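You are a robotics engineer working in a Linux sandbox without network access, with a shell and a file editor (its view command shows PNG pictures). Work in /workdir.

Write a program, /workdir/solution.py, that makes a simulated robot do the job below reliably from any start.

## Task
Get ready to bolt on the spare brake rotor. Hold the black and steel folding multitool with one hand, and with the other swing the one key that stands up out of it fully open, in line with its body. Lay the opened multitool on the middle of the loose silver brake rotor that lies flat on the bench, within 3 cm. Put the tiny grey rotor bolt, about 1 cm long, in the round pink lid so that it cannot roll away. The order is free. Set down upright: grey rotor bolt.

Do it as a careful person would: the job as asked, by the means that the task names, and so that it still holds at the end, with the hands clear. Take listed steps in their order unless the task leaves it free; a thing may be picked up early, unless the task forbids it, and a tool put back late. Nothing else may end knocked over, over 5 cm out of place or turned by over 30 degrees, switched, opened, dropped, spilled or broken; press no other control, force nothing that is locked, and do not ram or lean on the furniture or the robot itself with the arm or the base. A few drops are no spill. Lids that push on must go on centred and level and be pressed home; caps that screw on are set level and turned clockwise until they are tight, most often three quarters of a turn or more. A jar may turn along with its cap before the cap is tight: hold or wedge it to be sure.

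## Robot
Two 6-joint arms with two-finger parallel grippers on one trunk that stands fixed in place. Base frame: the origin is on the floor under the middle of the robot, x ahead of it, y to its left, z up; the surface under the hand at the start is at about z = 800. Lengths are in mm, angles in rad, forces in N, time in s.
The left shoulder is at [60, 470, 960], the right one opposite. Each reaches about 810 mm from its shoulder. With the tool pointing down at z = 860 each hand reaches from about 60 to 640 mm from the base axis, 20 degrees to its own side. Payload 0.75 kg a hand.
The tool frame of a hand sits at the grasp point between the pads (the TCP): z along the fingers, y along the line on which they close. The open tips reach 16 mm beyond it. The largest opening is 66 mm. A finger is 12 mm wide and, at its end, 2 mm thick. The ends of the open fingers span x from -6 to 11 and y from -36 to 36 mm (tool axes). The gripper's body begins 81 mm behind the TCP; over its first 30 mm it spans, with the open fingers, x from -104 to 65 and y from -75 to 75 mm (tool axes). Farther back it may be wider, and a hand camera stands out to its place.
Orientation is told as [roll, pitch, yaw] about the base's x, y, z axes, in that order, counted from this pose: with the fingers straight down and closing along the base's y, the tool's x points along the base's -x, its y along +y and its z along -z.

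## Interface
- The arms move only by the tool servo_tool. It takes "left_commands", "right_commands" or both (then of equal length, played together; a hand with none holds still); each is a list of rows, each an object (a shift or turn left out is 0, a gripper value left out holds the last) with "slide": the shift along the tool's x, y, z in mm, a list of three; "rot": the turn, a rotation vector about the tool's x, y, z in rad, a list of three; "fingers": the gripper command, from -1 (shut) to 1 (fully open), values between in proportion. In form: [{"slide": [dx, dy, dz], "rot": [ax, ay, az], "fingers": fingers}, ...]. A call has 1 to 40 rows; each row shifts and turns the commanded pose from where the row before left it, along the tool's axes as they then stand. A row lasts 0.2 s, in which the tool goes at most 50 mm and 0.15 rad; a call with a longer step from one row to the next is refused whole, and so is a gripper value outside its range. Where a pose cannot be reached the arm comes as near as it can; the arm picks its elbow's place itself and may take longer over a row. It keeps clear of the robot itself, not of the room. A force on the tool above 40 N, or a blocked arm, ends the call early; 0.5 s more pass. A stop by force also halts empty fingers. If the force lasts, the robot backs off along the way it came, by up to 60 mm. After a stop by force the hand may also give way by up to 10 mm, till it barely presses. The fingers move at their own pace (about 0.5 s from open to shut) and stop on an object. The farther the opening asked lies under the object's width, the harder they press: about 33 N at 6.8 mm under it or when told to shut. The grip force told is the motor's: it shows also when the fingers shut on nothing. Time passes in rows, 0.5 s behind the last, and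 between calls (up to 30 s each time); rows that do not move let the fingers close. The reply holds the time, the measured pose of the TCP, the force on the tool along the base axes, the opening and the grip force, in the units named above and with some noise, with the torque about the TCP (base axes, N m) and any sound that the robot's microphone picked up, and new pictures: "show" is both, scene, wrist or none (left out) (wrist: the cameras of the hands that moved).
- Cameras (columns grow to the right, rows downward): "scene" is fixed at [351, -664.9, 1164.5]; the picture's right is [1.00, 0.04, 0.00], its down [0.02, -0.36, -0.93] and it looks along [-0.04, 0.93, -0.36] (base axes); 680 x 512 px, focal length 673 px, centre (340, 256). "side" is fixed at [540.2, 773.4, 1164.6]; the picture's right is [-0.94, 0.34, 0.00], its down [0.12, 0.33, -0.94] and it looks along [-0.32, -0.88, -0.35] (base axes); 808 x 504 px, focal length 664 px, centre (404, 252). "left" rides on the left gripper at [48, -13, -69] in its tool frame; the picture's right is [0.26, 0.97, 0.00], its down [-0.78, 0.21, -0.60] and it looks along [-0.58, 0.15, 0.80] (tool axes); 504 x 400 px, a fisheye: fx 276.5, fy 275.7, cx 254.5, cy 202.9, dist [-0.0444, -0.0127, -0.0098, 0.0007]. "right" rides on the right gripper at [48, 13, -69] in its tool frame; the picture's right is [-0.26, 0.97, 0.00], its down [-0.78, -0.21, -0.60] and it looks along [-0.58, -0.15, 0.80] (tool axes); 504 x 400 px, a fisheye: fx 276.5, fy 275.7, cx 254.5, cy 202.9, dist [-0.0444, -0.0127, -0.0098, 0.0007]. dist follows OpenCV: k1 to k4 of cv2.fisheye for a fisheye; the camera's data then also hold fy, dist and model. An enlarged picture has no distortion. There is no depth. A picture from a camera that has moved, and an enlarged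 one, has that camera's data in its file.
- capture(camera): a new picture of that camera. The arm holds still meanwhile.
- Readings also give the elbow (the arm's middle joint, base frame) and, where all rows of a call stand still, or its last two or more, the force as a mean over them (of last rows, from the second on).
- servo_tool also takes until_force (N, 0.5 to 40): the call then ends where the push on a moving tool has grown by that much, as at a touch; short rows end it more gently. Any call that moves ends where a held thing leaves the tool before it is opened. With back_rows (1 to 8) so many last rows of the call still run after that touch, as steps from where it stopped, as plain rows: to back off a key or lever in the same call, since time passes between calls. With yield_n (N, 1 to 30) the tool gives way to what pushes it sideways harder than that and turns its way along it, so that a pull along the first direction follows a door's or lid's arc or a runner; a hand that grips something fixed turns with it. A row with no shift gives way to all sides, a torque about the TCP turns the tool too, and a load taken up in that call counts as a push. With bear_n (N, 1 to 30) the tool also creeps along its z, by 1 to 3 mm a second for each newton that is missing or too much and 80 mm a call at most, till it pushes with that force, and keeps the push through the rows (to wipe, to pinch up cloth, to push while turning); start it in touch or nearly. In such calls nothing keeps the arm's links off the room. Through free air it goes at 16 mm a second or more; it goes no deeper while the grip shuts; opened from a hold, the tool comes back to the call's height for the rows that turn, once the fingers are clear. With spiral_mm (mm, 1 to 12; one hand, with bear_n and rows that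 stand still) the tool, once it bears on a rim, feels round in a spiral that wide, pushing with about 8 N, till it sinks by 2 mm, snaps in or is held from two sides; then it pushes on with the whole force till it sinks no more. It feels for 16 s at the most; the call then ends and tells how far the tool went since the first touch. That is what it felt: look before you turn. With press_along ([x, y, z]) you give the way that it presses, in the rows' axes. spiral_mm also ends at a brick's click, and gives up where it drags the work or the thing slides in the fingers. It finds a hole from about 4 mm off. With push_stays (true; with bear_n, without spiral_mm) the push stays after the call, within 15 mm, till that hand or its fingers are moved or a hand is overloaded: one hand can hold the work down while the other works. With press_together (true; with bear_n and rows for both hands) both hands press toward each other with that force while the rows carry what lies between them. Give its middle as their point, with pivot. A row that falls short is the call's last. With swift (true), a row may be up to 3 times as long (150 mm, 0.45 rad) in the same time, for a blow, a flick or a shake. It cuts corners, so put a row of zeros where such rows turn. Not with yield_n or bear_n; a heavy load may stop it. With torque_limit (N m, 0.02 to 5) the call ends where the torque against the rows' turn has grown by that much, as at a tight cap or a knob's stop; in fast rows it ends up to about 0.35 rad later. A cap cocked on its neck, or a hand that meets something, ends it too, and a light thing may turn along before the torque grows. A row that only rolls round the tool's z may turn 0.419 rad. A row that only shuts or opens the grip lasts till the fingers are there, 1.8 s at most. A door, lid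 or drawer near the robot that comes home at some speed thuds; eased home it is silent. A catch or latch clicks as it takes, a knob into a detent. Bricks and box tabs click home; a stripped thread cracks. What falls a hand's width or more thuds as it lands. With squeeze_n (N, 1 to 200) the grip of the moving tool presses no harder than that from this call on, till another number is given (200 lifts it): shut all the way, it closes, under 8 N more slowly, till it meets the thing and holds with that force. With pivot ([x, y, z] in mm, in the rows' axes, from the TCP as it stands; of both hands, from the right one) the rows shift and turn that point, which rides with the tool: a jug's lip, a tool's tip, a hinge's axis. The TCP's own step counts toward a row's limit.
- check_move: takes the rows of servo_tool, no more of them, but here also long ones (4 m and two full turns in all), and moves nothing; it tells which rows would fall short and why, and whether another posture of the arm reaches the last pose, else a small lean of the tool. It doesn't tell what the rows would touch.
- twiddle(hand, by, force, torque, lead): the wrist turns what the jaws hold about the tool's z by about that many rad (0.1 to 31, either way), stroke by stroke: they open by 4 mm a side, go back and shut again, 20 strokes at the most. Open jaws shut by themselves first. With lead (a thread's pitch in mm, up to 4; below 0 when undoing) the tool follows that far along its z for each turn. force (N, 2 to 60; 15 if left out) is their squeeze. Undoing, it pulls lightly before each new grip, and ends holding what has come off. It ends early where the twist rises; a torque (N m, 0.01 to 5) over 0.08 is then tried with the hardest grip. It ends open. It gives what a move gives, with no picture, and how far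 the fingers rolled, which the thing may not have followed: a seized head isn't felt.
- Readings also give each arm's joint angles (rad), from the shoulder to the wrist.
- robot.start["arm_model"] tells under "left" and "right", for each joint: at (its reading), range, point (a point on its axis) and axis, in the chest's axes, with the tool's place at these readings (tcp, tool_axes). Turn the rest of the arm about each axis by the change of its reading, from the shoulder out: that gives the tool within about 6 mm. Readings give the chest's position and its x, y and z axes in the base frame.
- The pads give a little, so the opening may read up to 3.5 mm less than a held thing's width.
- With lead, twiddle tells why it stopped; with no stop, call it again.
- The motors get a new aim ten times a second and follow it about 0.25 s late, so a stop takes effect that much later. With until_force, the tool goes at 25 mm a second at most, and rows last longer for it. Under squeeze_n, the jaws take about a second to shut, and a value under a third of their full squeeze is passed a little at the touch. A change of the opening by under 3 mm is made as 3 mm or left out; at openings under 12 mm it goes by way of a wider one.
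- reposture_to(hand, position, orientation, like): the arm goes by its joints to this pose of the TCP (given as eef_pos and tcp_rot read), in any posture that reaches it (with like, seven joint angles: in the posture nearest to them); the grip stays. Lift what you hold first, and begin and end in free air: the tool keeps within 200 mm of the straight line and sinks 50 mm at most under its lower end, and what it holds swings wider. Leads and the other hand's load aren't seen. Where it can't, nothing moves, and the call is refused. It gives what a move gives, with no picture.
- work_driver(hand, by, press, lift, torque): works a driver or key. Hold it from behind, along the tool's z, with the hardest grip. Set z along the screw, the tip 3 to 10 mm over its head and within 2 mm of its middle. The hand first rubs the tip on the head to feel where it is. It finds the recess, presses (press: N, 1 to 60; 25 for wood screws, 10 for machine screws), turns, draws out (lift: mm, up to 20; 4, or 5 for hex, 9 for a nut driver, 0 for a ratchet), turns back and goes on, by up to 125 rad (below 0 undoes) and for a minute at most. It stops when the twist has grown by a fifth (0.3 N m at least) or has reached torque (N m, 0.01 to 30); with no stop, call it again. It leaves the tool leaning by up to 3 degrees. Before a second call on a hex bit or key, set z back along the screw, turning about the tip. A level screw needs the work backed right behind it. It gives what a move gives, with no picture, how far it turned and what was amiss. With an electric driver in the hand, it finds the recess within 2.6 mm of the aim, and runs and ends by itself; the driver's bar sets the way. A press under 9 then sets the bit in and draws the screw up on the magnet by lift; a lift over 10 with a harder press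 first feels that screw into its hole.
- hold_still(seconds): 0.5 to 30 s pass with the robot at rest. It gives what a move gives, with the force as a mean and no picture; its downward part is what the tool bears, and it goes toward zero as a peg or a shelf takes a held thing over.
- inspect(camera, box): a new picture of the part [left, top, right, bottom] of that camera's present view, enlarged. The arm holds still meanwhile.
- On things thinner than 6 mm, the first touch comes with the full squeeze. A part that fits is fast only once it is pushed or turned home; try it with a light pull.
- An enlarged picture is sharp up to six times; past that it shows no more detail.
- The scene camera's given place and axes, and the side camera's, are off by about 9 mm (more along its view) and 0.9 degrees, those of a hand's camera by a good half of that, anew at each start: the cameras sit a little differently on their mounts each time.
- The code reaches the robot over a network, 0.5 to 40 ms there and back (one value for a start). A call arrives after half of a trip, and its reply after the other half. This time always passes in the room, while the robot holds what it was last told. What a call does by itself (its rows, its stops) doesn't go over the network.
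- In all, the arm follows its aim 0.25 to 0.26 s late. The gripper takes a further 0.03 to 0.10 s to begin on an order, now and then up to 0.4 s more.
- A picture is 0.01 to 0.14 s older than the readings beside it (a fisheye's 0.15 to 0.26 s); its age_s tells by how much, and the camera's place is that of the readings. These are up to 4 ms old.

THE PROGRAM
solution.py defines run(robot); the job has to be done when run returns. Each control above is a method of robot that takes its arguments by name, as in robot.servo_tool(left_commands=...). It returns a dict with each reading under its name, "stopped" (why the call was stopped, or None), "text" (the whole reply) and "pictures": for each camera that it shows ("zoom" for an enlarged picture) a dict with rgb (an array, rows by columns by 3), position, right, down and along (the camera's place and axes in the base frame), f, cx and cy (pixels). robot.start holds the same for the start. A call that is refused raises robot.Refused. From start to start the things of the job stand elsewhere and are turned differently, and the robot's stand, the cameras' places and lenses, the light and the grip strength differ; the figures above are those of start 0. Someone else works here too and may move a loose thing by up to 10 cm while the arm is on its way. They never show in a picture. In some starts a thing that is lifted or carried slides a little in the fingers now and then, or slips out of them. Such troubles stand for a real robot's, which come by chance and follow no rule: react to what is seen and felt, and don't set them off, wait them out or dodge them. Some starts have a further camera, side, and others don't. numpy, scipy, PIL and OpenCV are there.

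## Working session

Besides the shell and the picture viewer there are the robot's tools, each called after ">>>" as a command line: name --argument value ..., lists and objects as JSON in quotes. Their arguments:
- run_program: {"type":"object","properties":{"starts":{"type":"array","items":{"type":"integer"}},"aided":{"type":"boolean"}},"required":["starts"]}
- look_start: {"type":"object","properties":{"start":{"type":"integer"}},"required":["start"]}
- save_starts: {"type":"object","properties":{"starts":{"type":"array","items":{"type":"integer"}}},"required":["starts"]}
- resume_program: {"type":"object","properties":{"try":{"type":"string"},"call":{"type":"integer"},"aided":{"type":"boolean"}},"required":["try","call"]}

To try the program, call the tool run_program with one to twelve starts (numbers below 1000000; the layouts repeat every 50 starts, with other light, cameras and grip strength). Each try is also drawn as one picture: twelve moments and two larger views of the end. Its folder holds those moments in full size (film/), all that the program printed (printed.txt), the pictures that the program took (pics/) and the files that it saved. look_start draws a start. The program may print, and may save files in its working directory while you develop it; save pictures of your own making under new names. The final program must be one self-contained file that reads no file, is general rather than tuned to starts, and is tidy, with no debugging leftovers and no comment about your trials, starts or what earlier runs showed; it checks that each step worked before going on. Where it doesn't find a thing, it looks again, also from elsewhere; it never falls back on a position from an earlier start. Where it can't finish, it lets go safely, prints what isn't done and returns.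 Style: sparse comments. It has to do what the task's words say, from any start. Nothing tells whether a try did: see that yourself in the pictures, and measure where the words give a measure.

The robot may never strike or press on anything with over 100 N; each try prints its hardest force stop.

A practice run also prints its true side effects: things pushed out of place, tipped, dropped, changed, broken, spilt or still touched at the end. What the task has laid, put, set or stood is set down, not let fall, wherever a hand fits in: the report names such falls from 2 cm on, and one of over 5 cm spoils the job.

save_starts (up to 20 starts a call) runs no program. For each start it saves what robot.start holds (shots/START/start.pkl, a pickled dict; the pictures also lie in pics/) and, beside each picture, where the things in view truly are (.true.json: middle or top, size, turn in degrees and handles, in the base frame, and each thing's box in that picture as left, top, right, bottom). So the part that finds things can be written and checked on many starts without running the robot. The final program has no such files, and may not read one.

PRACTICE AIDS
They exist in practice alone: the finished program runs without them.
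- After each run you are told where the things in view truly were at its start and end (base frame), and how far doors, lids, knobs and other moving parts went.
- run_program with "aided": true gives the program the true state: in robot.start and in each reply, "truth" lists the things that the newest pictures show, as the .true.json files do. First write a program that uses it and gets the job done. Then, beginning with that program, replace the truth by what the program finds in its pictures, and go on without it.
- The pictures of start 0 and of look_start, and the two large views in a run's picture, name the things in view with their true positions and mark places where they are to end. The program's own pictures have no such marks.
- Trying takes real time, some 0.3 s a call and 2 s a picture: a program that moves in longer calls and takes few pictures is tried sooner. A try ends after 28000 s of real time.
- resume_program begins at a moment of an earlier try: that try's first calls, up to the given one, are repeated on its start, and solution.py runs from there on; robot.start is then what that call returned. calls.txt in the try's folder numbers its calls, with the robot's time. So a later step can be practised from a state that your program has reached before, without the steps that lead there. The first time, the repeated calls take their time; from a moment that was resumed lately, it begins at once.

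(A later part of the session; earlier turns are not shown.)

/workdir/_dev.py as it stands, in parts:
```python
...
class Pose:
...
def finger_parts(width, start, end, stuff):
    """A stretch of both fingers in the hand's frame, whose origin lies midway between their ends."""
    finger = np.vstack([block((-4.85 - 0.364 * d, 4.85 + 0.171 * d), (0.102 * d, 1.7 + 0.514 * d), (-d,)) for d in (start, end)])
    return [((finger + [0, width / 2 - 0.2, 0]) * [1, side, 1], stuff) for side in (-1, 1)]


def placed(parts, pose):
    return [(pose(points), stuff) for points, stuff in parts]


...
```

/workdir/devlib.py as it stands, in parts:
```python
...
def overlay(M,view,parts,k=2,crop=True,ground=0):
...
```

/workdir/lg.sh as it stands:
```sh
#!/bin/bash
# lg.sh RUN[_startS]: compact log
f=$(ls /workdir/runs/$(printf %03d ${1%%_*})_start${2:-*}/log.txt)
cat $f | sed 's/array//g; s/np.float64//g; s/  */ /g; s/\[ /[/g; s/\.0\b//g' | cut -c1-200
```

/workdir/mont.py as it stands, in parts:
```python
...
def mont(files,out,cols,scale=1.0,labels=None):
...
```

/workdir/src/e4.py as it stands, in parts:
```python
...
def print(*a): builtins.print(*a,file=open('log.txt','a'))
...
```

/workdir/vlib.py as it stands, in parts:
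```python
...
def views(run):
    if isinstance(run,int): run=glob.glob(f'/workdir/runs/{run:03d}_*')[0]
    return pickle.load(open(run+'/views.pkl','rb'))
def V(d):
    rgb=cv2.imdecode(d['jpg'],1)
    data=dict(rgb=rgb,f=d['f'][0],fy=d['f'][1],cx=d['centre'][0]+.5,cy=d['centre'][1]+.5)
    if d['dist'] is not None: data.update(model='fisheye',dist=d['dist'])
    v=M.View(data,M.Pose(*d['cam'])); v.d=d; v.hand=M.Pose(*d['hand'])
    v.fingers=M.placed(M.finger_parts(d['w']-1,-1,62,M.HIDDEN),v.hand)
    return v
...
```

>>> run_program --starts '[1,40,6,7,15,34,48,28,30,47,45,4]' --aided true

```text
start 1: the program ran to its end; ended at 375 s after 250 calls; force stops 0; side effects: none; picture: runs/024_start1/film.png
truly, at the start (base frame, mm): folding multitool middle [496.0, -168.0, 807.0], turned -90.0 degrees; star key middle [504.0, -194.0, 821.0], turned to 70.0 degrees (shut 0.0, open 180.0); slotted brake rotor middle [311.0, 91.0, 801.0], turned -8.0 degrees; spare bolt middle [420.0, -346.0, 805.0], turned -136.0 degrees; pink lid top [328.0, -135.0, 802.0], turned -68.0 degrees; pink tub lid middle [328.0, -135.0, 806.0], turned -68.0 degrees; four millimetre key middle [488.0, -153.0, 807.0], turned to -0.0 degrees (shut 0.0, open 180.0); five millimetre key middle [499.0, -156.0, 807.0], turned to -0.0 degrees (shut 0.0, open 180.0); thinnest hex key middle [509.0, -146.0, 807.0], turned to -0.0 degrees (shut 0.0, open 180.0); three millimetre key middle [482.0, -187.0, 807.0], turned to -0.0 degrees (shut 0.0, open 180.0); cross-head key middle [493.0, -186.0, 807.0], turned to -0.0 degrees (shut 0.0, open 180.0); pink rag middle [624.0, -474.0, 816.0], its own corners [[625.0, -324.0, 803.0], [603.0, -574.0, 803.0], [605.0,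 -617.0, 806.0], [737.0, -409.0, 808.0]], 38% lying open
truly, at the end (base frame, mm): folding multitool middle [314.0, 97.0, 809.0], turned -107.0 degrees; star key middle [308.0, 51.0, 809.0], turned to 180.0 degrees (shut 0.0, open 180.0); slotted brake rotor middle [311.0, 91.0, 801.0], turned -8.0 degrees; spare bolt middle [318.0, -153.0, 807.0], turned -92.0 degrees; pink lid top [328.0, -135.0, 802.0], turned -68.0 degrees; pink tub lid middle [328.0, -135.0, 806.0], turned -68.0 degrees; four millimetre key middle [311.0, 114.0, 809.0], turned to -0.0 degrees (shut 0.0, open 180.0); thinnest hex key middle [333.0, 113.0, 809.0], turned to -0.0 degrees (shut 0.0, open 180.0); five millimetre key middle [320.0, 108.0, 809.0], turned to -0.0 degrees (shut 0.0, open 180.0); green star driver middle [380.0, 779.0, 806.0], turned -90.0 degrees; three millimetre key middle [296.0, 82.0, 809.0], turned to -0.0 degrees (shut 0.0, open 180.0); cross-head key middle [306.0, 81.0, 809.0], turned to -0.0 degrees (shut 0.0, open 180.0); pink rag middle [624.0, -474.0, 816.0], its own corners [[625.0, -324.0, 803.0], [603.0, -574.0, 803.0], [605.0, -617.0, 806.0], [737.0, -409.0, 808.0]], 38% lying open
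truly, parts that move: star key turns from 0 (shut) to 180 (open) degrees: 70 at the start, 70 to 180 on the way, 180 at the end; four millimetre key turns from 0 (shut) to 180 (open) degrees: -0 at the start, -0 to -0 on the way, -0 at the end; five millimetre key turns from 0 (shut) to 180 (open) degrees: -0 at the start, -0 to -0 on the way, -0 at the end; thinnest hex key turns from 0 (shut) to 180 (open) degrees: -0 at the start, -0 to -0 on the way, -0 at the end; three millimetre key turns from 0 (shut) to 180 (open) degrees: -0 at the start, -0 to -0 on the way, -0 at the end; cross-head key turns from 0 (shut) to 180 (open) degrees: -0 at the start, -0 to -0 on the way, -0 at the end; pliers handle turns from 0 (shut) to 32 (open) degrees: 0 at the start, 0 to 0 on the way, 0 at the end

start 40: the program ran to its end; ended at 354 s after 228 calls; force stops 0; side effects: none; picture: runs/024_start40/film.png
truly, at the start (base frame, mm): folding multitool middle [572.0, 18.0, 807.0], turned -90.0 degrees; star key middle [580.0, -8.0, 821.0], turned to 70.0 degrees (shut 0.0, open 180.0); slotted brake rotor middle [407.0, 257.0, 801.0], turned 130.0 degrees; spare bolt middle [597.0, -89.0, 805.0], turned 166.0 degrees; pink lid top [405.0, -30.0, 802.0], turned 8.0 degrees; pink tub lid middle [405.0, -30.0, 806.0], turned 8.0 degrees; four millimetre key middle [564.0, 33.0, 807.0], turned to -0.0 degrees (shut 0.0, open 180.0); three millimetre key middle [559.0, -1.0, 807.0], turned to -0.0 degrees (shut 0.0, open 180.0); five millimetre key middle [575.0, 31.0, 807.0], turned to -0.0 degrees (shut 0.0, open 180.0); cross-head key middle [569.0, 0.0, 807.0], turned to -0.0 degrees (shut 0.0, open 180.0); thinnest hex key middle [585.0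, 40.0, 807.0], turned to -0.0 degrees (shut 0.0, open 180.0)
truly, at the end (base frame, mm): folding multitool middle [410.0, 263.0, 809.0], turned -91.0 degrees; star key middle [417.0, 217.0, 809.0], turned to 180.0 degrees (shut 0.0, open 180.0); slotted brake rotor middle [407.0, 257.0, 801.0], turned 130.0 degrees; spare bolt middle [389.0, -46.0, 807.0], turned 170.0 degrees; pink lid top [405.0, -28.0, 802.0], turned 8.0 degrees; four millimetre key middle [402.0, 279.0, 809.0], turned to -0.0 degrees (shut 0.0, open 180.0); five millimetre key middle [413.0, 276.0, 809.0], turned to -0.0 degrees (shut 0.0, open 180.0); thinnest hex key middle [424.0, 285.0, 809.0], turned to -0.0 degrees (shut 0.0, open 180.0); three millimetre key middle [396.0, 244.0, 809.0], turned to -0.0 degrees (shut 0.0, open 180.0); cross-head key middle [407.0, 246.0, 809.0], turned to -0.0 degrees (shut 0.0, open 180.0); green star driver middle [430.0, 829.0, 806.0], turned -90.0 degrees; pink rag middle [674.0, -424.0, 816.0], its own corners [[675.0, -273.0, 803.0], [653.0, -524.0, 803.0], [656.0, -567.0, 806.0], [787.0, -358.0, 808.0]], 38% lying open
truly, parts that move: star key turns from 0 (shut) to 180 (open) degrees: 70 at the start, 69.7 to 180 on the way, 180 at the end; four millimetre key turns from 0 (shut) to 180 (open) degrees: -0 at the start, -0 to -0 on the way, -0 at the end; three millimetre key turns from 0 (shut) to 180 (open) degrees: -0 at the start, -0 to -0 on the way, -0 at the end; five millimetre key turns from 0 (shut) to 180 (open) degrees: -0 at the start, -0 to -0 on the way, -0 at the end; cross-head key turns from 0 (shut) to 180 (open) degrees: -0 at the start, -0 to -0 on the way, -0 at the end; thinnest hex key turns from 0 (shut) to 180 (open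) degrees: -0 at the start, -0 to -0 on the way, -0 at the end; pliers handle turns from 0 (shut) to 32 (open) degrees: 0 at the start, 0 to 0 on the way, 0 at the end

start 6: the program ran to its end; ended at 351 s after 237 calls; force stops 0; side effects: none; picture: runs/024_start6/film.png
truly, at the start (base frame, mm): folding multitool middle [561.0, -158.0, 807.0], turned -90.0 degrees; star key middle [569.0, -184.0, 821.0], turned to 70.0 degrees (shut 0.0, open 180.0); slotted brake rotor middle [360.0, 228.0, 801.0], turned 21.0 degrees; spare bolt middle [575.0, -229.0, 805.0], turned -141.0 degrees; pink lid top [373.0, -114.0, 802.0], turned -168.0 degrees; pink tub lid middle [373.0, -114.0, 806.0], turned -168.0 degrees; four millimetre key middle [553.0, -143.0, 807.0], turned to -0.0 degrees (shut 0.0, open 180.0); five millimetre key middle [564.0, -145.0, 807.0], turned to -0.0 degrees (shut 0.0, open 180.0); thinnest hex key middle [574.0, -136.0, 807.0], turned to -0.0 degrees (shut 0.0, open 180.0); three millimetre key middle [548.0, -177.0, 807.0], turned to -0.0 degrees (shut 0.0, open 180.0); cross-head key middle [558.0, -176.0, 807.0], turned to -0.0 degrees (shut 0.0, open 180.0); pink rag middle [674.0, -424.0, 816.0], its own corners [[675.0, -273.0, 803.0], [653.0, -524.0, 803.0], [656.0, -567.0, 806.0], [787.0, -358.0, 808.0]], 38% lying open
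truly, at the end (base frame, mm): folding multitool middle [361.0, 235.0, 809.0], turned -90.0 degrees; star key middle [369.0, 190.0, 809.0], turned to 180.0 degrees (shut 0.0, open 180.0); slotted brake rotor middle [360.0, 228.0, 801.0], turned 21.0 degrees; spare bolt middle [362.0, -133.0, 807.0], turned -117.0 degrees; pink lid top [373.0, -114.0, 802.0], turned -168.0 degrees; four millimetre key middle [353.0, 251.0, 809.0], turned to -0.0 degrees (shut 0.0, open 180.0); thinnest hex key middle [375.0, 257.0, 809.0], turned to -0.0 degrees (shut 0.0, open 180.0); five millimetre key middle [364.0, 248.0, 809.0], turned to -0.0 degrees (shut 0.0, open 180.0); three millimetre key middle [348.0, 216.0, 809.0], turned to -0.0 degrees (shut 0.0, open 180.0); cross-head key middle [359.0, 218.0, 809.0], turned to -0.0 degrees (shut 0.0, open 180.0); pink tub lid middle [373.0, -114.0, 806.0], turned -168.0 degrees; green star driver middle [430.0, 829.0, 806.0], turned -90.0 degrees; pink rag middle [674.0, -424.0, 816.0], its own corners [[675.0, -273.0, 803.0], [653.0, -524.0, 803.0], [656.0, -567.0, 806.0], [787.0, -358.0, 808.0]], 38% lying open
truly, parts that move: star key turns from 0 (shut) to 180 (open) degrees: 70 at the start, 70 to 180 on the way, 180 at the end; four millimetre key turns from 0 (shut) to 180 (open) degrees: -0 at the start, -0 to -0 on the way, -0 at the end; five millimetre key turns from 0 (shut) to 180 (open) degrees: -0 at the start, -0 to -0 on the way, -0 at the end; thinnest hex key turns from 0 (shut) to 180 (open) degrees: -0 at the start, -0 to -0 on the way, -0 at the end; three millimetre key turns from 0 (shut) to 180 (open) degrees: -0 at the start, -0 to -0 on the way, -0 at the end; cross-head key turns from 0 (shut)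 to 180 (open) degrees: -0 at the start, -0 to -0 on the way, -0 at the end; pliers handle turns from 0 (shut) to 32 (open) degrees: 0 at the start, 0 to 0 on the way, 0 at the end

start 7: the program ran to its end; ended at 500 s after 333 calls; force stops 0; side effects: none; picture: runs/024_start7/film.png
truly, at the start (base frame, mm): folding multitool middle [435.0, -182.0, 807.0], turned -90.0 degrees; star key middle [443.0, -208.0, 821.0], turned to 70.0 degrees (shut 0.0, open 180.0); slotted brake rotor middle [375.0, 214.0, 801.0], turned 65.0 degrees; spare bolt middle [537.0, -181.0, 805.0], turned -167.0 degrees; pink lid top [315.0, -9.0, 802.0], turned 170.0 degrees; pink tub lid middle [315.0, -9.0, 806.0], turned 170.0 degrees; cross-head key middle [432.0, -200.0, 807.0], turned to -0.0 degrees (shut 0.0, open 180.0); three millimetre key middle [421.0, -201.0, 807.0], turned to -0.0 degrees (shut 0.0, open 180.0); five millimetre key middle [438.0, -169.0, 807.0], turned to -0.0 degrees (shut 0.0, open 180.0); four millimetre key middle [427.0, -167.0, 807.0], turned to -0.0 degrees (shut 0.0, open 180.0); thinnest hex key middle [448.0, -160.0, 807.0], turned to -0.0 degrees (shut 0.0, open 180.0); pink rag middle [624.0, -474.0, 816.0], its own corners [[625.0, -324.0, 803.0], [603.0, -574.0, 803.0], [605.0, -617.0, 806.0], [737.0, -409.0, 808.0]], 38% lying open; combination pliers middle [761.0, -407.0, 805.0], turned -173.0 degrees; pliers handle middle [757.0, -425.0, 805.0], turned to 0.0 degrees (shut 0.0, open 32.0); headset top cap middle [762.0, -495.0, 803.0], turned -90.0 degrees; long cap bolt middle [786.0, -449.0, 803.0], turned -167.0 degrees
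truly, at the end (base frame, mm): folding multitool middle [376.0, 219.0, 809.0], turned -88.0 degrees; star key middle [386.0, 174.0, 809.0], turned to 180.0 degrees (shut 0.0, open 180.0); slotted brake rotor middle [375.0, 214.0, 801.0], turned 65.0 degrees; spare bolt middle [306.0, -31.0, 807.0], turned -136.0 degrees; pink lid top [315.0, -10.0, 802.0], turned 170.0 degrees; four millimetre key middle [368.0, 234.0, 809.0], turned to -0.0 degrees (shut 0.0, open 180.0); thinnest hex key middle [389.0, 241.0, 809.0], turned to -0.0 degrees (shut 0.0, open 180.0); five millimetre key middle [379.0, 232.0, 809.0], turned to -0.0 degrees (shut 0.0, open 180.0); three millimetre key middle [363.0, 199.0, 809.0], turned to -0.0 degrees (shut 0.0, open 180.0); cross-head key middle [374.0, 202.0, 809.0], turned to -0.0 degrees (shut 0.0, open 180.0); green star driver middle [380.0, 779.0, 806.0], turned -90.0 degrees; pink rag middle [624.0, -474.0, 816.0], its own corners [[625.0, -324.0, 803.0], [603.0, -574.0, 803.0], [605.0, -617.0, 806.0], [737.0, -409.0, 808.0]], 38% lying open
truly, parts that move: star key turns from 0 (shut) to 180 (open) degrees: 70 at the start, 70 to 180 on the way, 180 at the end; cross-head key turns from 0 (shut) to 180 (open) degrees: -0 at the start, -0 to -0 on the way, -0 at the end; three millimetre key turns from 0 (shut) to 180 (open) degrees: -0 at the start, -0 to -0 on the way, -0 at the end; five millimetre key turns from 0 (shut) to 180 (open) degrees: -0 at the start, -0 to -0 on the way, -0 at the end; four millimetre key turns from 0 (shut) to 180 (open) degrees: -0 at the start, -0 to -0 on the way, -0 at the end; thinnest hex key turns from 0 (shut) to 180 (open) degrees: -0 at the start, -0 to -0 on the way, -0 at the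 end; pliers handle turns from 0 (shut) to 32 (open) degrees: 0 at the start, 0 to 0 on the way, 0 at the end; inner race turns from 0 (shut) to 360 (open) degrees: 0 at the start, 0 to 0 on the way, 0 at the end
Not done: the opened multitool on the rotor, because the left arm stopped in row 11 (left hand): the held thing left the tool; the commanded pose is now the measured one.

start 15: the program ran to its end; ended at 99 s after 52 calls; force stops 0; side effects: none; picture: runs/024_start15/film.png
truly, at the start (base frame, mm): folding multitool middle [570.0, -142.0, 807.0], turned -90.0 degrees; star key middle [578.0, -168.0, 821.0], turned to 70.0 degrees (shut 0.0, open 180.0); slotted brake rotor middle [411.0, 144.0, 801.0], turned 108.0 degrees; spare bolt middle [528.0, -100.0, 805.0], turned 31.0 degrees; pink lid top [390.0, -94.0, 802.0], turned 1.0 degrees; pink tub lid middle [390.0, -94.0, 806.0], turned 1.0 degrees; three millimetre key middle [556.0, -161.0, 807.0], turned to -0.0 degrees (shut 0.0, open 180.0); cross-head key middle [567.0, -160.0, 807.0], turned to -0.0 degrees (shut 0.0, open 180.0); four millimetre key middle [562.0, -127.0, 807.0], turned to -0.0 degrees (shut 0.0, open 180.0); five millimetre key middle [573.0, -130.0, 807.0], turned to -0.0 degrees (shut 0.0, open 180.0); thinnest hex key middle [583.0, -121.0, 807.0], turned to -0.0 degrees (shut 0.0, open 180.0)
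truly, at the end (base frame, mm): folding multitool middle [570.0, -142.0, 807.0], turned -90.0 degrees; star key middle [578.0, -168.0, 821.0], turned to 70.0 degrees (shut 0.0, open 180.0); slotted brake rotor middle [411.0, 144.0, 801.0], turned 108.0 degrees; spare bolt middle [528.0, -100.0, 805.0], turned 31.0 degrees; pink lid top [390.0, -94.0, 802.0], turned 1.0 degrees; pink tub lid middle [390.0, -94.0, 806.0], turned 1.0 degrees; four millimetre key middle [562.0, -127.0, 807.0], turned to -0.0 degrees (shut 0.0, open 180.0); three millimetre key middle [556.0, -161.0, 807.0], turned to -0.0 degrees (shut 0.0, open 180.0); five millimetre key middle [573.0, -130.0, 807.0], turned to -0.0 degrees (shut 0.0, open 180.0); cross-head key middle [567.0, -160.0, 807.0], turned to -0.0 degrees (shut 0.0, open 180.0); thinnest hex key middle [583.0, -121.0, 807.0], turned to -0.0 degrees (shut 0.0, open 180.0); green star driver middle [430.0, 829.0, 806.0], turned -90.0 degrees
truly, parts that move: star key turns from 0 (shut) to 180 (open) degrees: 70 at the start, 70 to 70 on the way, 70 at the end; three millimetre key turns from 0 (shut) to 180 (open) degrees: -0 at the start, -0 to -0 on the way, -0 at the end; cross-head key turns from 0 (shut) to 180 (open) degrees: -0 at the start, -0 to -0 on the way, -0 at the end; four millimetre key turns from 0 (shut) to 180 (open) degrees: -0 at the start, -0 to -0 on the way, -0 at the end; five millimetre key turns from 0 (shut) to 180 (open) degrees: -0 at the start, -0 to -0 on the way, -0 at the end; thinnest hex key turns from 0 (shut) to 180 (open) degrees: -0 at the start, -0 to -0 on the way, -0 at the end
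gave up

start 34: the program ran to its end; ended at 378 s after 249 calls; force stops 0; side effects: spare bolt tipped; picture: runs/024_start34/film.png
truly, at the start (base frame, mm): folding multitool middle [576.0, -134.0, 807.0], turned -90.0 degrees; star key middle [584.0, -160.0, 821.0], turned to 70.0 degrees (shut 0.0, open 180.0); slotted brake rotor middle [532.0, 200.0, 801.0], turned 77.0 degrees; spare bolt middle [541.0, -358.0, 805.0], turned 107.0 degrees; pink lid top [401.0, -53.0, 802.0], turned 101.0 degrees; three millimetre key middle [562.0, -153.0, 807.0], turned to -0.0 degrees (shut 0.0, open 180.0); cross-head key middle [573.0, -152.0, 807.0], turned to -0.0 degrees (shut 0.0, open 180.0); four millimetre key middle [568.0, -119.0, 807.0], turned to -0.0 degrees (shut 0.0, open 180.0); five millimetre key middle [579.0, -122.0, 807.0], turned to -0.0 degrees (shut 0.0, open 180.0); thinnest hex key middle [589.0, -113.0, 807.0], turned to -0.0 degrees (shut 0.0, open 180.0); pink tub lid middle [401.0, -53.0, 806.0], turned 101.0 degrees; pink rag middle [674.0, -474.0, 816.0], its own corners [[675.0, -324.0, 803.0], [653.0, -574.0, 803.0], [655.0, -617.0, 806.0], [787.0, -409.0, 808.0]], 38% lying open
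truly, at the end (base frame, mm): folding multitool middle [544.0, -24.0, 807.0], turned -92.0 degrees; star key middle [552.0, -50.0, 821.0], turned to 69.2 degrees (shut 0.0, open 180.0); slotted brake rotor middle [532.0, 200.0, 801.0], turned 77.0 degrees; spare bolt middle [382.0, -70.0, 805.0], turned 154.0 degrees; pink lid top [386.0, -55.0, 802.0], turned 102.0 degrees; green star driver middle [430.0, 779.0, 806.0], turned -90.0 degrees; pink tub lid middle [386.0, -55.0, 806.0], turned 102.0 degrees
truly, parts that move: star key turns from 0 (shut) to 180 (open) degrees: 70 at the start, 69.2 to 70 on the way, 69.2 at the end; three millimetre key turns from 0 (shut) to 180 (open) degrees: -0 at the start, -0 to -0 on the way, -0 at the end; cross-head key turns from 0 (shut) to 180 (open) degrees: -0 at the start, -0 to -0 on the way, -0 at the end; four millimetre key turns from 0 (shut) to 180 (open) degrees: -0 at the start, -0 to -0 on the way, -0 at the end; five millimetre key turns from 0 (shut) to 180 (open) degrees: -0 at the start, -0 to -0 on the way, -0 at the end; thinnest hex key turns from 0 (shut) to 180 (open) degrees: -0 at the start, -0 to -0 on the way, -0 at the end; pliers handle turns from 0 (shut) to 32 (open) degrees: 0 at the start, 0 to 0 on the way, 0 at the end
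Not done: the opened multitool on the rotor, because it did not come out as it should.

start 48: the program ran to its end; ended at 351 s after 211 calls; force stops 0; side effects: none; picture: runs/024_start48/film.png
truly, at the start (base frame, mm): folding multitool middle [470.0, -138.0, 807.0], turned -90.0 degrees; star key middle [478.0, -164.0, 821.0], turned to 70.0 degrees (shut 0.0, open 180.0); slotted brake rotor middle [352.0, 253.0, 801.0], turned 70.0 degrees; spare bolt middle [453.0, -286.0, 805.0], turned -75.0 degrees; pink lid top [340.0, -80.0, 802.0], turned -90.0 degrees; pink tub lid middle [340.0, -80.0, 806.0], turned -90.0 degrees; four millimetre key middle [462.0, -123.0, 807.0], turned to -0.0 degrees (shut 0.0, open 180.0); thinnest hex key middle [483.0, -116.0, 807.0], turned to -0.0 degrees (shut 0.0, open 180.0); five millimetre key middle [473.0, -125.0, 807.0], turned to -0.0 degrees (shut 0.0, open 180.0); three millimetre key middle [456.0, -157.0, 807.0], turned to -0.0 degrees (shut 0.0, open 180.0); cross-head key middle [467.0, -156.0, 807.0], turned to -0.0 degrees (shut 0.0, open 180.0); pink rag middle [624.0, -424.0, 816.0], its own corners [[625.0, -274.0, 803.0], [603.0, -524.0, 803.0], [605.0, -567.0, 806.0], [737.0, -359.0, 808.0]], 38% lying open; chalk stub middle [683.0, -555.0, 805.0], turned -78.0 degrees; combination pliers middle [761.0, -357.0, 805.0], turned -173.0 degrees; pliers handle middle [757.0, -375.0, 805.0], turned to 0.0 degrees (shut 0.0, open 32.0); headset top cap middle [762.0, -445.0, 803.0], turned -90.0 degrees
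truly, at the end (base frame, mm): folding multitool middle [487.0, 3.0, 807.0], turned -89.0 degrees; star key middle [495.0, -23.0, 821.0], turned to 69.8 degrees (shut 0.0, open 180.0); slotted brake rotor middle [352.0, 253.0, 801.0], turned 70.0 degrees; spare bolt middle [328.0, -98.0, 807.0], turned -47.0 degrees; pink lid top [337.0, -80.0, 802.0], turned -91.0 degrees; pink rag middle [624.0, -424.0, 816.0], its own corners [[625.0, -274.0, 803.0], [603.0, -524.0, 803.0], [605.0, -567.0, 806.0], [737.0, -359.0, 808.0]], 38% lying open; pink tub lid middle [337.0, -80.0, 806.0], turned -91.0 degrees; green star driver middle [380.0, 829.0, 806.0], turned -90.0 degrees
truly, parts that move: star key turns from 0 (shut) to 180 (open) degrees: 70 at the start, 69.8 to 70 on the way, 69.8 at the end; four millimetre key turns from 0 (shut) to 180 (open) degrees: -0 at the start, -0 to -0 on the way, -0 at the end; thinnest hex key turns from 0 (shut) to 180 (open) degrees: -0 at the start, -0 to -0 on the way, -0 at the end; five millimetre key turns from 0 (shut) to 180 (open) degrees: -0 at the start, -0 to -0 on the way, -0 at the end; three millimetre key turns from 0 (shut) to 180 (open) degrees: -0 at the start, -0 to -0 on the way, -0 at the end; cross-head key turns from 0 (shut) to 180 (open) degrees: -0 at the start, -0 to -0 on the way, -0 at the end; pliers handle turns from 0 (shut) to 32 (open) degrees: 0 at the start, 0 to 0 on the way, 0 at the end
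Not done: the opened multitool on the rotor, because the multitool is no longer where it was.

start 28: the program ran to its end; ended at 188 s after 101 calls; force stops 0; side effects: none; picture: runs/024_start28/film.png
truly, at the start (base frame, mm): folding multitool middle [538.0, 152.0, 807.0], turned -90.0 degrees; star key middle [546.0, 126.0, 821.0], turned to 70.0 degrees (shut 0.0, open 180.0); slotted brake rotor middle [369.0, 257.0, 801.0], turned 18.0 degrees; spare bolt middle [554.0, -152.0, 805.0], turned -177.0 degrees; pink lid top [385.0, -17.0, 802.0], turned -98.0 degrees; pink tub lid middle [385.0, -17.0, 806.0], turned -98.0 degrees; four millimetre key middle [530.0, 167.0, 807.0], turned to -0.0 degrees (shut 0.0, open 180.0); five millimetre key middle [541.0, 164.0, 807.0], turned to -0.0 degrees (shut 0.0, open 180.0); thinnest hex key middle [552.0, 173.0, 807.0], turned to -0.0 degrees (shut 0.0, open 180.0); three millimetre key middle [525.0, 133.0, 807.0], turned to -0.0 degrees (shut 0.0, open 180.0); cross-head key middle [535.0, 134.0, 807.0], turned to -0.0 degrees (shut 0.0, open 180.0)
truly, at the end (base frame, mm): folding multitool middle [525.0, 9.0, 807.0], turned -90.0 degrees; star key middle [533.0, -17.0, 821.0], turned to 70.0 degrees (shut 0.0, open 180.0); slotted brake rotor middle [369.0, 257.0, 801.0], turned 18.0 degrees; spare bolt middle [554.0, -152.0, 805.0], turned -177.0 degrees; pink lid top [385.0, -17.0, 802.0], turned -98.0 degrees; pink tub lid middle [385.0, -17.0, 806.0], turned -98.0 degrees; three millimetre key middle [511.0, -11.0, 807.0], turned to -0.0 degrees (shut 0.0, open 180.0); cross-head key middle [522.0, -9.0, 807.0], turned to -0.0 degrees (shut 0.0, open 180.0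); four millimetre key middle [516.0, 24.0, 807.0], turned to -0.0 degrees (shut 0.0, open 180.0); five millimetre key middle [527.0, 21.0, 807.0], turned to -0.0 degrees (shut 0.0, open 180.0); thinnest hex key middle [538.0, 30.0, 807.0], turned to -0.0 degrees (shut 0.0, open 180.0)
truly, parts that move: star key turns from 0 (shut) to 180 (open) degrees: 70 at the start, 70 to 70 on the way, 70 at the end; four millimetre key turns from 0 (shut) to 180 (open) degrees: -0 at the start, -0 to -0 on the way, -0 at the end; five millimetre key turns from 0 (shut) to 180 (open) degrees: -0 at the start, -0 to -0 on the way, -0 at the end; thinnest hex key turns from 0 (shut) to 180 (open) degrees: -0 at the start, -0 to -0 on the way, -0 at the end; three millimetre key turns from 0 (shut) to 180 (open) degrees: -0 at the start, -0 to -0 on the way, -0 at the end; cross-head key turns from 0 (shut) to 180 (open) degrees: -0 at the start, -0 to -0 on the way, -0 at the end
gave up

start 30: the program ran to its end; ended at 549 s after 404 calls; force stops 0; side effects: spare bolt tipped; picture: runs/024_start30/film.png
truly, at the start (base frame, mm): folding multitool middle [511.0, 162.0, 807.0], turned -90.0 degrees; star key middle [519.0, 136.0, 821.0], turned to 70.0 degrees (shut 0.0, open 180.0); slotted brake rotor middle [373.0, 310.0, 801.0], turned 175.0 degrees; spare bolt middle [315.0, -169.0, 805.0], turned 68.0 degrees; pink lid top [334.0, -6.0, 802.0], turned -99.0 degrees; pink tub lid middle [334.0, -6.0, 806.0], turned -99.0 degrees; four millimetre key middle [503.0, 177.0, 807.0], turned to -0.0 degrees (shut 0.0, open 180.0); thinnest hex key middle [525.0, 183.0, 807.0], turned to -0.0 degrees (shut 0.0, open 180.0); five millimetre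 key middle [514.0, 174.0, 807.0], turned to -0.0 degrees (shut 0.0, open 180.0); three millimetre key middle [498.0, 143.0, 807.0], turned to -0.0 degrees (shut 0.0, open 180.0); cross-head key middle [508.0, 144.0, 807.0], turned to -0.0 degrees (shut 0.0, open 180.0); pink rag middle [624.0, -374.0, 816.0], its own corners [[625.0, -224.0, 803.0], [603.0, -474.0, 803.0], [605.0, -517.0, 806.0], [737.0, -309.0, 808.0]], 38% lying open
truly, at the end (base frame, mm): folding multitool middle [376.0, 318.0, 809.0], turned -86.0 degrees; star key middle [387.0, 273.0, 809.0], turned to 180.0 degrees (shut 0.0, open 180.0); slotted brake rotor middle [373.0, 310.0, 801.0], turned 175.0 degrees; spare bolt middle [334.0, -36.0, 805.0], turned -27.0 degrees; pink lid top [339.0, -10.0, 802.0], turned -99.0 degrees; pink tub lid middle [339.0, -10.0, 806.0], turned -99.0 degrees; four millimetre key middle [366.0, 332.0, 809.0], turned to -0.0 degrees (shut 0.0, open 180.0); five millimetre key middle [377.0, 330.0, 809.0], turned to -0.0 degrees (shut 0.0, open 180.0); thinnest hex key middle [388.0, 340.0, 809.0], turned to -0.0 degrees (shut 0.0, open 180.0); three millimetre key middle [363.0, 298.0, 809.0], turned to -0.0 degrees (shut 0.0, open 180.0); cross-head key middle [374.0, 300.0, 809.0], turned to -0.0 degrees (shut 0.0, open 180.0); pink rag middle [624.0, -374.0, 816.0], its own corners [[625.0, -224.0, 803.0], [603.0, -474.0, 803.0], [605.0, -517.0, 806.0], [737.0, -309.0, 808.0]], 38% lying open
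truly, parts that move: star key turns from 0 (shut) to 180 (open) degrees: 70 at the start, 70 to 180 on the way, 180 at the end; four millimetre key turns from 0 (shut) to 180 (open) degrees: -0 at the start, -0 to -0 on the way, -0 at the end; thinnest hex key turns from 0 (shut) to 180 (open) degrees: -0 at the start, -0 to -0 on the way, -0 at the end; five millimetre key turns from 0 (shut) to 180 (open) degrees: -0 at the start, -0 to -0 on the way, -0 at the end; three millimetre key turns from 0 (shut) to 180 (open) degrees: -0 at the start, -0 to -0 on the way, -0 at the end; cross-head key turns from 0 (shut) to 180 (open) degrees: -0 at the start, -0 to -0 on the way, -0 at the end; pliers handle turns from 0 (shut) to 32 (open) degrees: 0 at the start, 0 to 0 on the way, 0 at the end
gave up

start 47: the program ran to its end; ended at 408 s after 237 calls; force stops 0; side effects: none; picture: runs/024_start47/film.png
truly, at the start (base frame, mm): folding multitool middle [483.0, 128.0, 807.0], turned -90.0 degrees; star key middle [491.0, 102.0, 821.0], turned to 70.0 degrees (shut 0.0, open 180.0); slotted brake rotor middle [325.0, 176.0, 801.0], turned 19.0 degrees; spare bolt middle [508.0, -198.0, 805.0], turned 152.0 degrees; pink lid top [304.0, -139.0, 802.0], turned -88.0 degrees; pink tub lid middle [304.0, -139.0, 806.0], turned -88.0 degrees; four millimetre key middle [475.0, 143.0, 807.0], turned to -0.0 degrees (shut 0.0, open 180.0); five millimetre key middle [486.0, 141.0, 807.0], turned to -0.0 degrees (shut 0.0, open 180.0); thinnest hex key middle [497.0, 150.0, 807.0], turned to -0.0 degrees (shut 0.0, open 180.0); three millimetre key middle [470.0, 109.0, 807.0], turned to -0.0 degrees (shut 0.0, open 180.0); cross-head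 key middle [480.0, 110.0, 807.0], turned to -0.0 degrees (shut 0.0, open 180.0)
truly, at the end (base frame, mm): folding multitool middle [424.0, 40.0, 807.0], turned -91.0 degrees; star key middle [431.0, 14.0, 821.0], turned to 70.0 degrees (shut 0.0, open 180.0); slotted brake rotor middle [325.0, 176.0, 801.0], turned 19.0 degrees; spare bolt middle [293.0, -163.0, 807.0], turned -175.0 degrees; pink lid top [304.0, -139.0, 802.0], turned -88.0 degrees; pink tub lid middle [304.0, -139.0, 806.0], turned -88.0 degrees; pink rag middle [624.0, -424.0, 816.0], its own corners [[625.0, -274.0, 803.0], [603.0, -524.0, 803.0], [605.0, -567.0, 806.0], [737.0, -359.0, 808.0]], 38% lying open; four millimetre key middle [416.0, 55.0, 807.0], turned to -0.0 degrees (shut 0.0, open 180.0); green star driver middle [380.0, 829.0, 806.0], turned -90.0 degrees; thinnest hex key middle [438.0, 61.0, 807.0], turned to -0.0 degrees (shut 0.0, open 180.0); five millimetre key middle [427.0, 52.0, 807.0], turned to -0.0 degrees (shut 0.0, open 180.0)
truly, parts that move: star key turns from 0 (shut) to 180 (open) degrees: 70 at the start, 70 to 70 on the way, 70 at the end; four millimetre key turns from 0 (shut) to 180 (open) degrees: -0 at the start, -0 to -0 on the way, -0 at the end; five millimetre key turns from 0 (shut) to 180 (open) degrees: -0 at the start, -0 to -0 on the way, -0 at the end; thinnest hex key turns from 0 (shut) to 180 (open) degrees: -0 at the start, -0 to -0 on the way, -0 at the end; three millimetre key turns from 0 (shut) to 180 (open) degrees: -0 at the start, -0 to -0 on the way, -0 at the end; cross-head key turns from 0 (shut) to 180 (open) degrees: -0 at the start, -0 to -0 on the way, -0 at the end; pliers handle turns from 0 (shut) to 32 (open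) degrees: 0 at the start, 0 to 0 on the way, 0 at the end
Not done: the opened multitool on the rotor, because the multitool is no longer where it was.

start 45: the program ran to its end; ended at 153 s after 80 calls; force stops 0; side effects: none; picture: runs/024_start45/film.png
truly, at the start (base frame, mm): folding multitool middle [522.0, 18.0, 807.0], turned -90.0 degrees; star key middle [530.0, -8.0, 821.0], turned to 70.0 degrees (shut 0.0, open 180.0); slotted brake rotor middle [437.0, 229.0, 801.0], turned 178.0 degrees; spare bolt middle [450.0, -375.0, 805.0], turned -53.0 degrees; pink lid top [348.0, -107.0, 802.0], turned -122.0 degrees; four millimetre key middle [514.0, 33.0, 807.0], turned to -0.0 degrees (shut 0.0, open 180.0); five millimetre key middle [525.0, 30.0, 807.0], turned to -0.0 degrees (shut 0.0, open 180.0); three millimetre key middle [508.0, -1.0, 807.0], turned to -0.0 degrees (shut 0.0, open 180.0); thinnest hex key middle [536.0, 39.0, 807.0], turned to -0.0 degrees (shut 0.0, open 180.0); cross-head key middle [519.0, 0.0, 807.0], turned to -0.0 degrees (shut 0.0, open 180.0); pink tub lid middle [348.0, -107.0, 806.0], turned -122.0 degrees
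truly, at the end (base frame, mm): folding multitool middle [522.0, 18.0, 807.0], turned -90.0 degrees; star key middle [530.0, -8.0, 821.0], turned to 70.0 degrees (shut 0.0, open 180.0); slotted brake rotor middle [437.0, 229.0, 801.0], turned 178.0 degrees; spare bolt middle [450.0, -375.0, 805.0], turned -53.0 degrees; pink lid top [348.0, -107.0, 802.0], turned -122.0 degrees; pink tub lid middle [348.0, -107.0, 806.0], turned -122.0 degrees; three millimetre key middle [508.0, -1.0, 807.0], turned to -0.0 degrees (shut 0.0, open 180.0); cross-head key middle [519.0, 0.0, 807.0], turned to -0.0 degrees (shut 0.0, open 180.0); four millimetre key middle [514.0, 33.0, 807.0], turned to -0.0 degrees (shut 0.0, open 180.0); five millimetre key middle [525.0, 30.0, 807.0], turned to -0.0 degrees (shut 0.0, open 180.0); thinnest hex key middle [536.0, 39.0, 807.0], turned to -0.0 degrees (shut 0.0, open 180.0); green star driver middle [380.0, 779.0, 806.0], turned -90.0 degrees
truly, parts that move: star key turns from 0 (shut) to 180 (open) degrees: 70 at the start, 70 to 70 on the way, 70 at the end; four millimetre key turns from 0 (shut) to 180 (open) degrees: -0 at the start, -0 to -0 on the way, -0 at the end; five millimetre key turns from 0 (shut) to 180 (open) degrees: -0 at the start, -0 to -0 on the way, -0 at the end; three millimetre key turns from 0 (shut) to 180 (open) degrees: -0 at the start, -0 to -0 on the way, -0 at the end; thinnest hex key turns from 0 (shut) to 180 (open) degrees: -0 at the start, -0 to -0 on the way, -0 at the end; cross-head key turns from 0 (shut) to 180 (open) degrees: -0 at the start, -0 to -0 on the way, -0 at the end
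gave up

start 4: the program ran to its end; ended at 214 s after 116 calls; force stops 0; side effects: none; picture: runs/024_start4/film.png
truly, at the start (base frame, mm): folding multitool middle [501.0, 53.0, 807.0], turned -90.0 degrees; star key middle [509.0, 27.0, 821.0], turned to 70.0 degrees (shut 0.0, open 180.0); slotted brake rotor middle [389.0, 299.0, 801.0], turned 148.0 degrees; spare bolt middle [507.0, -63.0, 805.0], turned -177.0 degrees; pink lid top [301.0, -39.0, 802.0], turned 178.0 degrees; pink tub lid middle [301.0, -39.0, 806.0], turned 178.0 degrees; four millimetre key middle [493.0, 68.0, 807.0], turned to -0.0 degrees (shut 0.0, open 180.0); five millimetre key middle [504.0, 65.0, 807.0], turned to -0.0 degrees (shut 0.0, open 180.0); three millimetre key middle [488.0, 34.0, 807.0], turned to -0.0 degrees (shut 0.0, open 180.0); thinnest hex key middle [515.0, 75.0, 807.0], turned to -0.0 degrees (shut 0.0, open 180.0); cross-head key middle [498.0, 35.0, 807.0], turned to -0.0 degrees (shut 0.0, open 180.0)
truly, at the end (base frame, mm): folding multitool middle [448.0, 9.0, 807.0], turned -91.0 degrees; star key middle [455.0, -17.0, 821.0], turned to 70.0 degrees (shut 0.0, open 180.0); slotted brake rotor middle [389.0, 299.0, 801.0], turned 148.0 degrees; spare bolt middle [507.0, -63.0, 805.0], turned -177.0 degrees; pink lid top [301.0, -39.0, 802.0], turned 178.0 degrees; pink tub lid middle [301.0, -39.0, 806.0], turned 178.0 degrees; three millimetre key middle [434.0, -10.0, 807.0], turned to -0.0 degrees (shut 0.0, open 180.0); cross-head key middle [445.0, -9.0, 807.0], turned to -0.0 degrees (shut 0.0, open 180.0); four millimetre key middle [440.0, 24.0, 807.0], turned to -0.0 degrees (shut 0.0, open 180.0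); five millimetre key middle [451.0, 21.0, 807.0], turned to -0.0 degrees (shut 0.0, open 180.0); thinnest hex key middle [462.0, 30.0, 807.0], turned to -0.0 degrees (shut 0.0, open 180.0); green star driver middle [380.0, 829.0, 806.0], turned -90.0 degrees
truly, parts that move: star key turns from 0 (shut) to 180 (open) degrees: 70 at the start, 70 to 70 on the way, 70 at the end; four millimetre key turns from 0 (shut) to 180 (open) degrees: -0 at the start, -0 to -0 on the way, -0 at the end; five millimetre key turns from 0 (shut) to 180 (open) degrees: -0 at the start, -0 to -0 on the way, -0 at the end; three millimetre key turns from 0 (shut) to 180 (open) degrees: -0 at the start, -0 to -0 on the way, -0 at the end; thinnest hex key turns from 0 (shut) to 180 (open) degrees: -0 at the start, -0 to -0 on the way, -0 at the end; cross-head key turns from 0 (shut) to 180 (open) degrees: -0 at the start, -0 to -0 on the way, -0 at the end
gave up
```

```bash
cd /workdir; for s in 15 34 48 28 30 47 45 4 7 1 40 6; do echo "== $s"; grep -h -e TROUBLE runs/024_start$s/log.txt | cut -c1-140 | uniq -c; done
```

```text
== 15
      6 TROUBLE the right wrist would lock
== 34
== 48
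      1 TROUBLE the right arm stopped in row 8 (right hand): the held thing left the tool; the commanded pose is now the measured one
      2 TROUBLE the multitool is no longer where it was
== 28
      6 TROUBLE the right camera does not make out its fingers
== 30
      6 TROUBLE the bolt is no longer where it was
== 47
      1 TROUBLE the bolt is no longer where it was
      3 TROUBLE the multitool is no longer where it was
== 45
      6 TROUBLE the right wrist would lock
== 4
      6 TROUBLE the right wrist would lock
== 7
      1 TROUBLE the left arm stopped in row 11 (left hand): the held thing left the tool; the commanded pose is now the measured one
== 1
      1 TROUBLE the bolt is no longer where it was
== 40
== 6
```

```bash
cd /workdir && ./lg.sh 24 15 | grep -v -e '^ #' -e 'search' | head -50 | cut -c1-190
```

```text
BOLT_STEP #0 t0
FIND #3 t10 right pink lid
 fit v1 pink lid 0.99 by [-6.2 -4.8 4.1] to [396.6 -88.7 804.1] yaw 0 tilt 2.7 []
 SPOT right pink lid (([389.1, -86.5, 800. ]), -1, 0) true [390, -94, 806] yaw 1 tilt 0 err [-0.2 0.2 1.5 0.2 0.7] -0 lag [-2 2 -13 20 -8 7]
 fit v2 pink lid 0.93 by [-5.8 1.4 1.2] to [380.3 -82.1 794.2] yaw -0 tilt 1.5 []
 SPOT right pink lid (([381.8, -88.7, 800. ]), 0, 0) true [390, -94, 806] yaw 1 tilt 0 err [0.3 0.2 1.1 1.4 0.4] 0.3 lag [-2 4 -12 20 -8 7]
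TROUBLE the right wrist would lock
RECOVER #7 t16
BOLT_STEP #10 t23
FIND #12 t26 right pink lid
 fit v4 pink lid 0.99 by [-3.5 -2.3 0.3] to [384.2 -90.9 800.3] yaw 0 tilt 1.1 []
 SPOT right pink lid (([383.5, -90.8, 800. ]), 0, 0) true [390, -94, 806] yaw 1 tilt 0 err [0.3 0.2 1.2 1.5 0.6] 0.1 lag [-3 5 -12 11 -6 2]
 fit v5 pink lid 0.97 by [-9.1 1.7 6.8] to [383.4 -89.1 799.8] yaw 0 tilt 0.9 []
 SPOT right pink lid (([383.3, -89.6, 800. ]), 0, 0) true [390, -94, 806] yaw 1 tilt 0 err [0.3 0.2 1.3 1.6 0.4] 0.2 lag [-3 5 -11 11 -7 2]
TROUBLE the right wrist would lock
RECOVER #16 t32
BOLT_STEP #19 t40
FIND #21 t43 right pink lid
 fit v7 pink lid 0.99 by [-2.4 -1.5 1. ] to [383.9 -91.2 801. ] yaw 0 tilt 1 []
 SPOT right pink lid (([383.6, -91.2, 800. ]), 0, 0) true [390, -94, 806] yaw 1 tilt 0 err [0.4 0.3 1.3 1.6 0.6] -0.2 lag [-8 7 -17 14 -7 4]
 fit v8 pink lid 0.96 by [-9.2 0.4 6.5] to [383.3 -90.8 799.5] yaw 0 tilt 0.7 []
 SPOT right pink lid (([383.1, -91.2, 800. ]), 0, 0) true [390, -94, 806] yaw 1 tilt 0 err [0.4 0.2 1.4 1.7 0.4] 0 lag [-8 6 -14 14 -9 4]
TROUBLE the right wrist would lock
RECOVER #25 t49
BOLT_STEP #28 t56
FIND #30 t60 right pink lid
 fit v10 pink lid 0.99 by [-3.5 -2.5 0.5] to [382.6 -90.7 800.5] yaw 0 tilt 0.8 []
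 SPOT right pink lid (([382.2, -90.6, 800. ]), 0, 0) true [390, -94, 806] yaw 1 tilt 0 err [0.4 0.3 1.4 1.8 0.5] -0.2 lag [-2 7 -14 13 -8 2]
 fit v11 pink lid 0.97 by [-1.6 -0.7 0.2] to [383.6 -91.3 800.2] yaw -0 tilt 0.7 []
 SPOT right pink lid (([383.4, -91.6, 800. ]), 0, 0) true [390, -94, 806] yaw 1 tilt 0 err [0.4 0.2 1.5 1.9 0.4] -0.3 lag [-2 6 -11 13 -7 2]
TROUBLE the right wrist would lock
RECOVER #34 t66
MULTITOOL_STEP #37 t73
FIND #39 t76 right pink lid
 fit v13 pink lid 0.98 by [-4.2 -1.6 0.8] to [382.2 -90.2 800.8] yaw 0 tilt 0.6 []
 SPOT right pink lid (([382. , -90.1, 800. ]), 0, 0) true [390, -94, 806] yaw 1 tilt 0 err [0.5 0.3 1.5 1.9 0.5] -0.6 lag [-3 2 -12 10 -11 -1]
 fit v14 pink lid 0.97 by [-4.6 1.2 0.4] to [383.4 -91.9 800.4] yaw -0 tilt 0.5 []
 SPOT right pink lid (([383.3, -92.2, 800. ]), 0, 0) true [390, -94, 806] yaw 1 tilt 0 err [0.5 0.3 1.6 2. 0.4] -0.8 lag [-3 4 -13 10 -12 -1]
TROUBLE the right wrist would lock
RECOVER #43 t82
MULTITOOL_STEP #46 t89
FIND #48 t93 right pink lid
 fit v16 pink lid 0.99 by [-4.9 -2.5 0.9] to [381.3 -88.7 800.9] yaw 0 tilt 0.5 []
 SPOT right pink lid (([381.3, -88.6, 800. ]), 0, 0) true [390, -94, 806] yaw 1 tilt 0 err [0.5 0.3 1.6 2. 0.4] -1.2 lag [-2 5 -12 9 -7 -2]
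 fit v17 pink lid 0.96 by [-3.1 -0.5 0.2] to [384.2 -92.1 800.2] yaw -0 tilt 0.9 []
 SPOT right pink lid (([383.9, -92.5, 800. ]), 0, 0) true [390, -94, 806] yaw 1 tilt 0 err [0.5 0.3 1.7 2.1 0.3] -1.3 lag [-2 6 -13 9 -9 -2]
TROUBLE the right wrist would lock
GIVING UP
```

```bash
cd /workdir && ./lg.sh 24 28 | head -12 | cut -c1-200; python3 - <<'E'
from vlib import *
vs=views('runs/024_start28')
ims=[]
for i in (0,1,2):
    d=vs[i]; v=V(d); print([round(f[3],2) for f in d['fits']], d['w'])
    best=max(d['fits'],key=lambda f:f[3])
    parts=M.finger_parts(d['w'],0,24,M.BLACK)+M.finger_parts(d['w'],22,60,M.HIDDEN)
    ims.append(overlay(M,v,M.placed(parts,M.Pose(*best[2])),1,False,M.WOOD))
mont(ims,'v/a.png',3,1.0,[0,1,2])
E
```

```text
BOLT_STEP #0 t0
 #1 l t5 n11 at [281.2 410. 1000.5] err [-1.2 1.1 -0.5] F [7 0 2] w 66
 #2 r t8 n13 at [331.1 -92.4 965.7] err [0.8 0.5 0.7] F [5 6 3] w 66
TROUBLE the right camera does not make out its fingers
RECOVER #3 t8
 #4 r t10 n4 at [331.2 -92.5 965.6] err [0.9 0.3 0.8] F [2 5 3] w 66
 #5 r t14 n19 at [278.7 -409.5 1002.7] err [1.3 -0.6 -2.7] F [-3 0 -1] w 66
 #6 l t15 n4 at [280.7 409.8 1000.1] err [-0.7 0.9 -0.1] F [4 -1 1] w 66
BOLT_STEP #6 t15
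 #7 r t20 n19 at [332.9 -93. 966.3] err [0. -1.3 0.4] F [5 7 4] w 66
TROUBLE the right camera does not make out its fingers
RECOVER #8 t20
[np.float64(0.52), np.float64(0.52), np.float64(0.18), np.float64(0.52), np.float64(0.35)] 66.0
[np.float64(0.5), np.float64(0.5), np.float64(0.26), np.float64(0.5), np.float64(0.36)] 66.0
[np.float64(0.51), np.float64(0.51), np.float64(0.26), np.float64(0.51), np.float64(0.38)] 66.0
```

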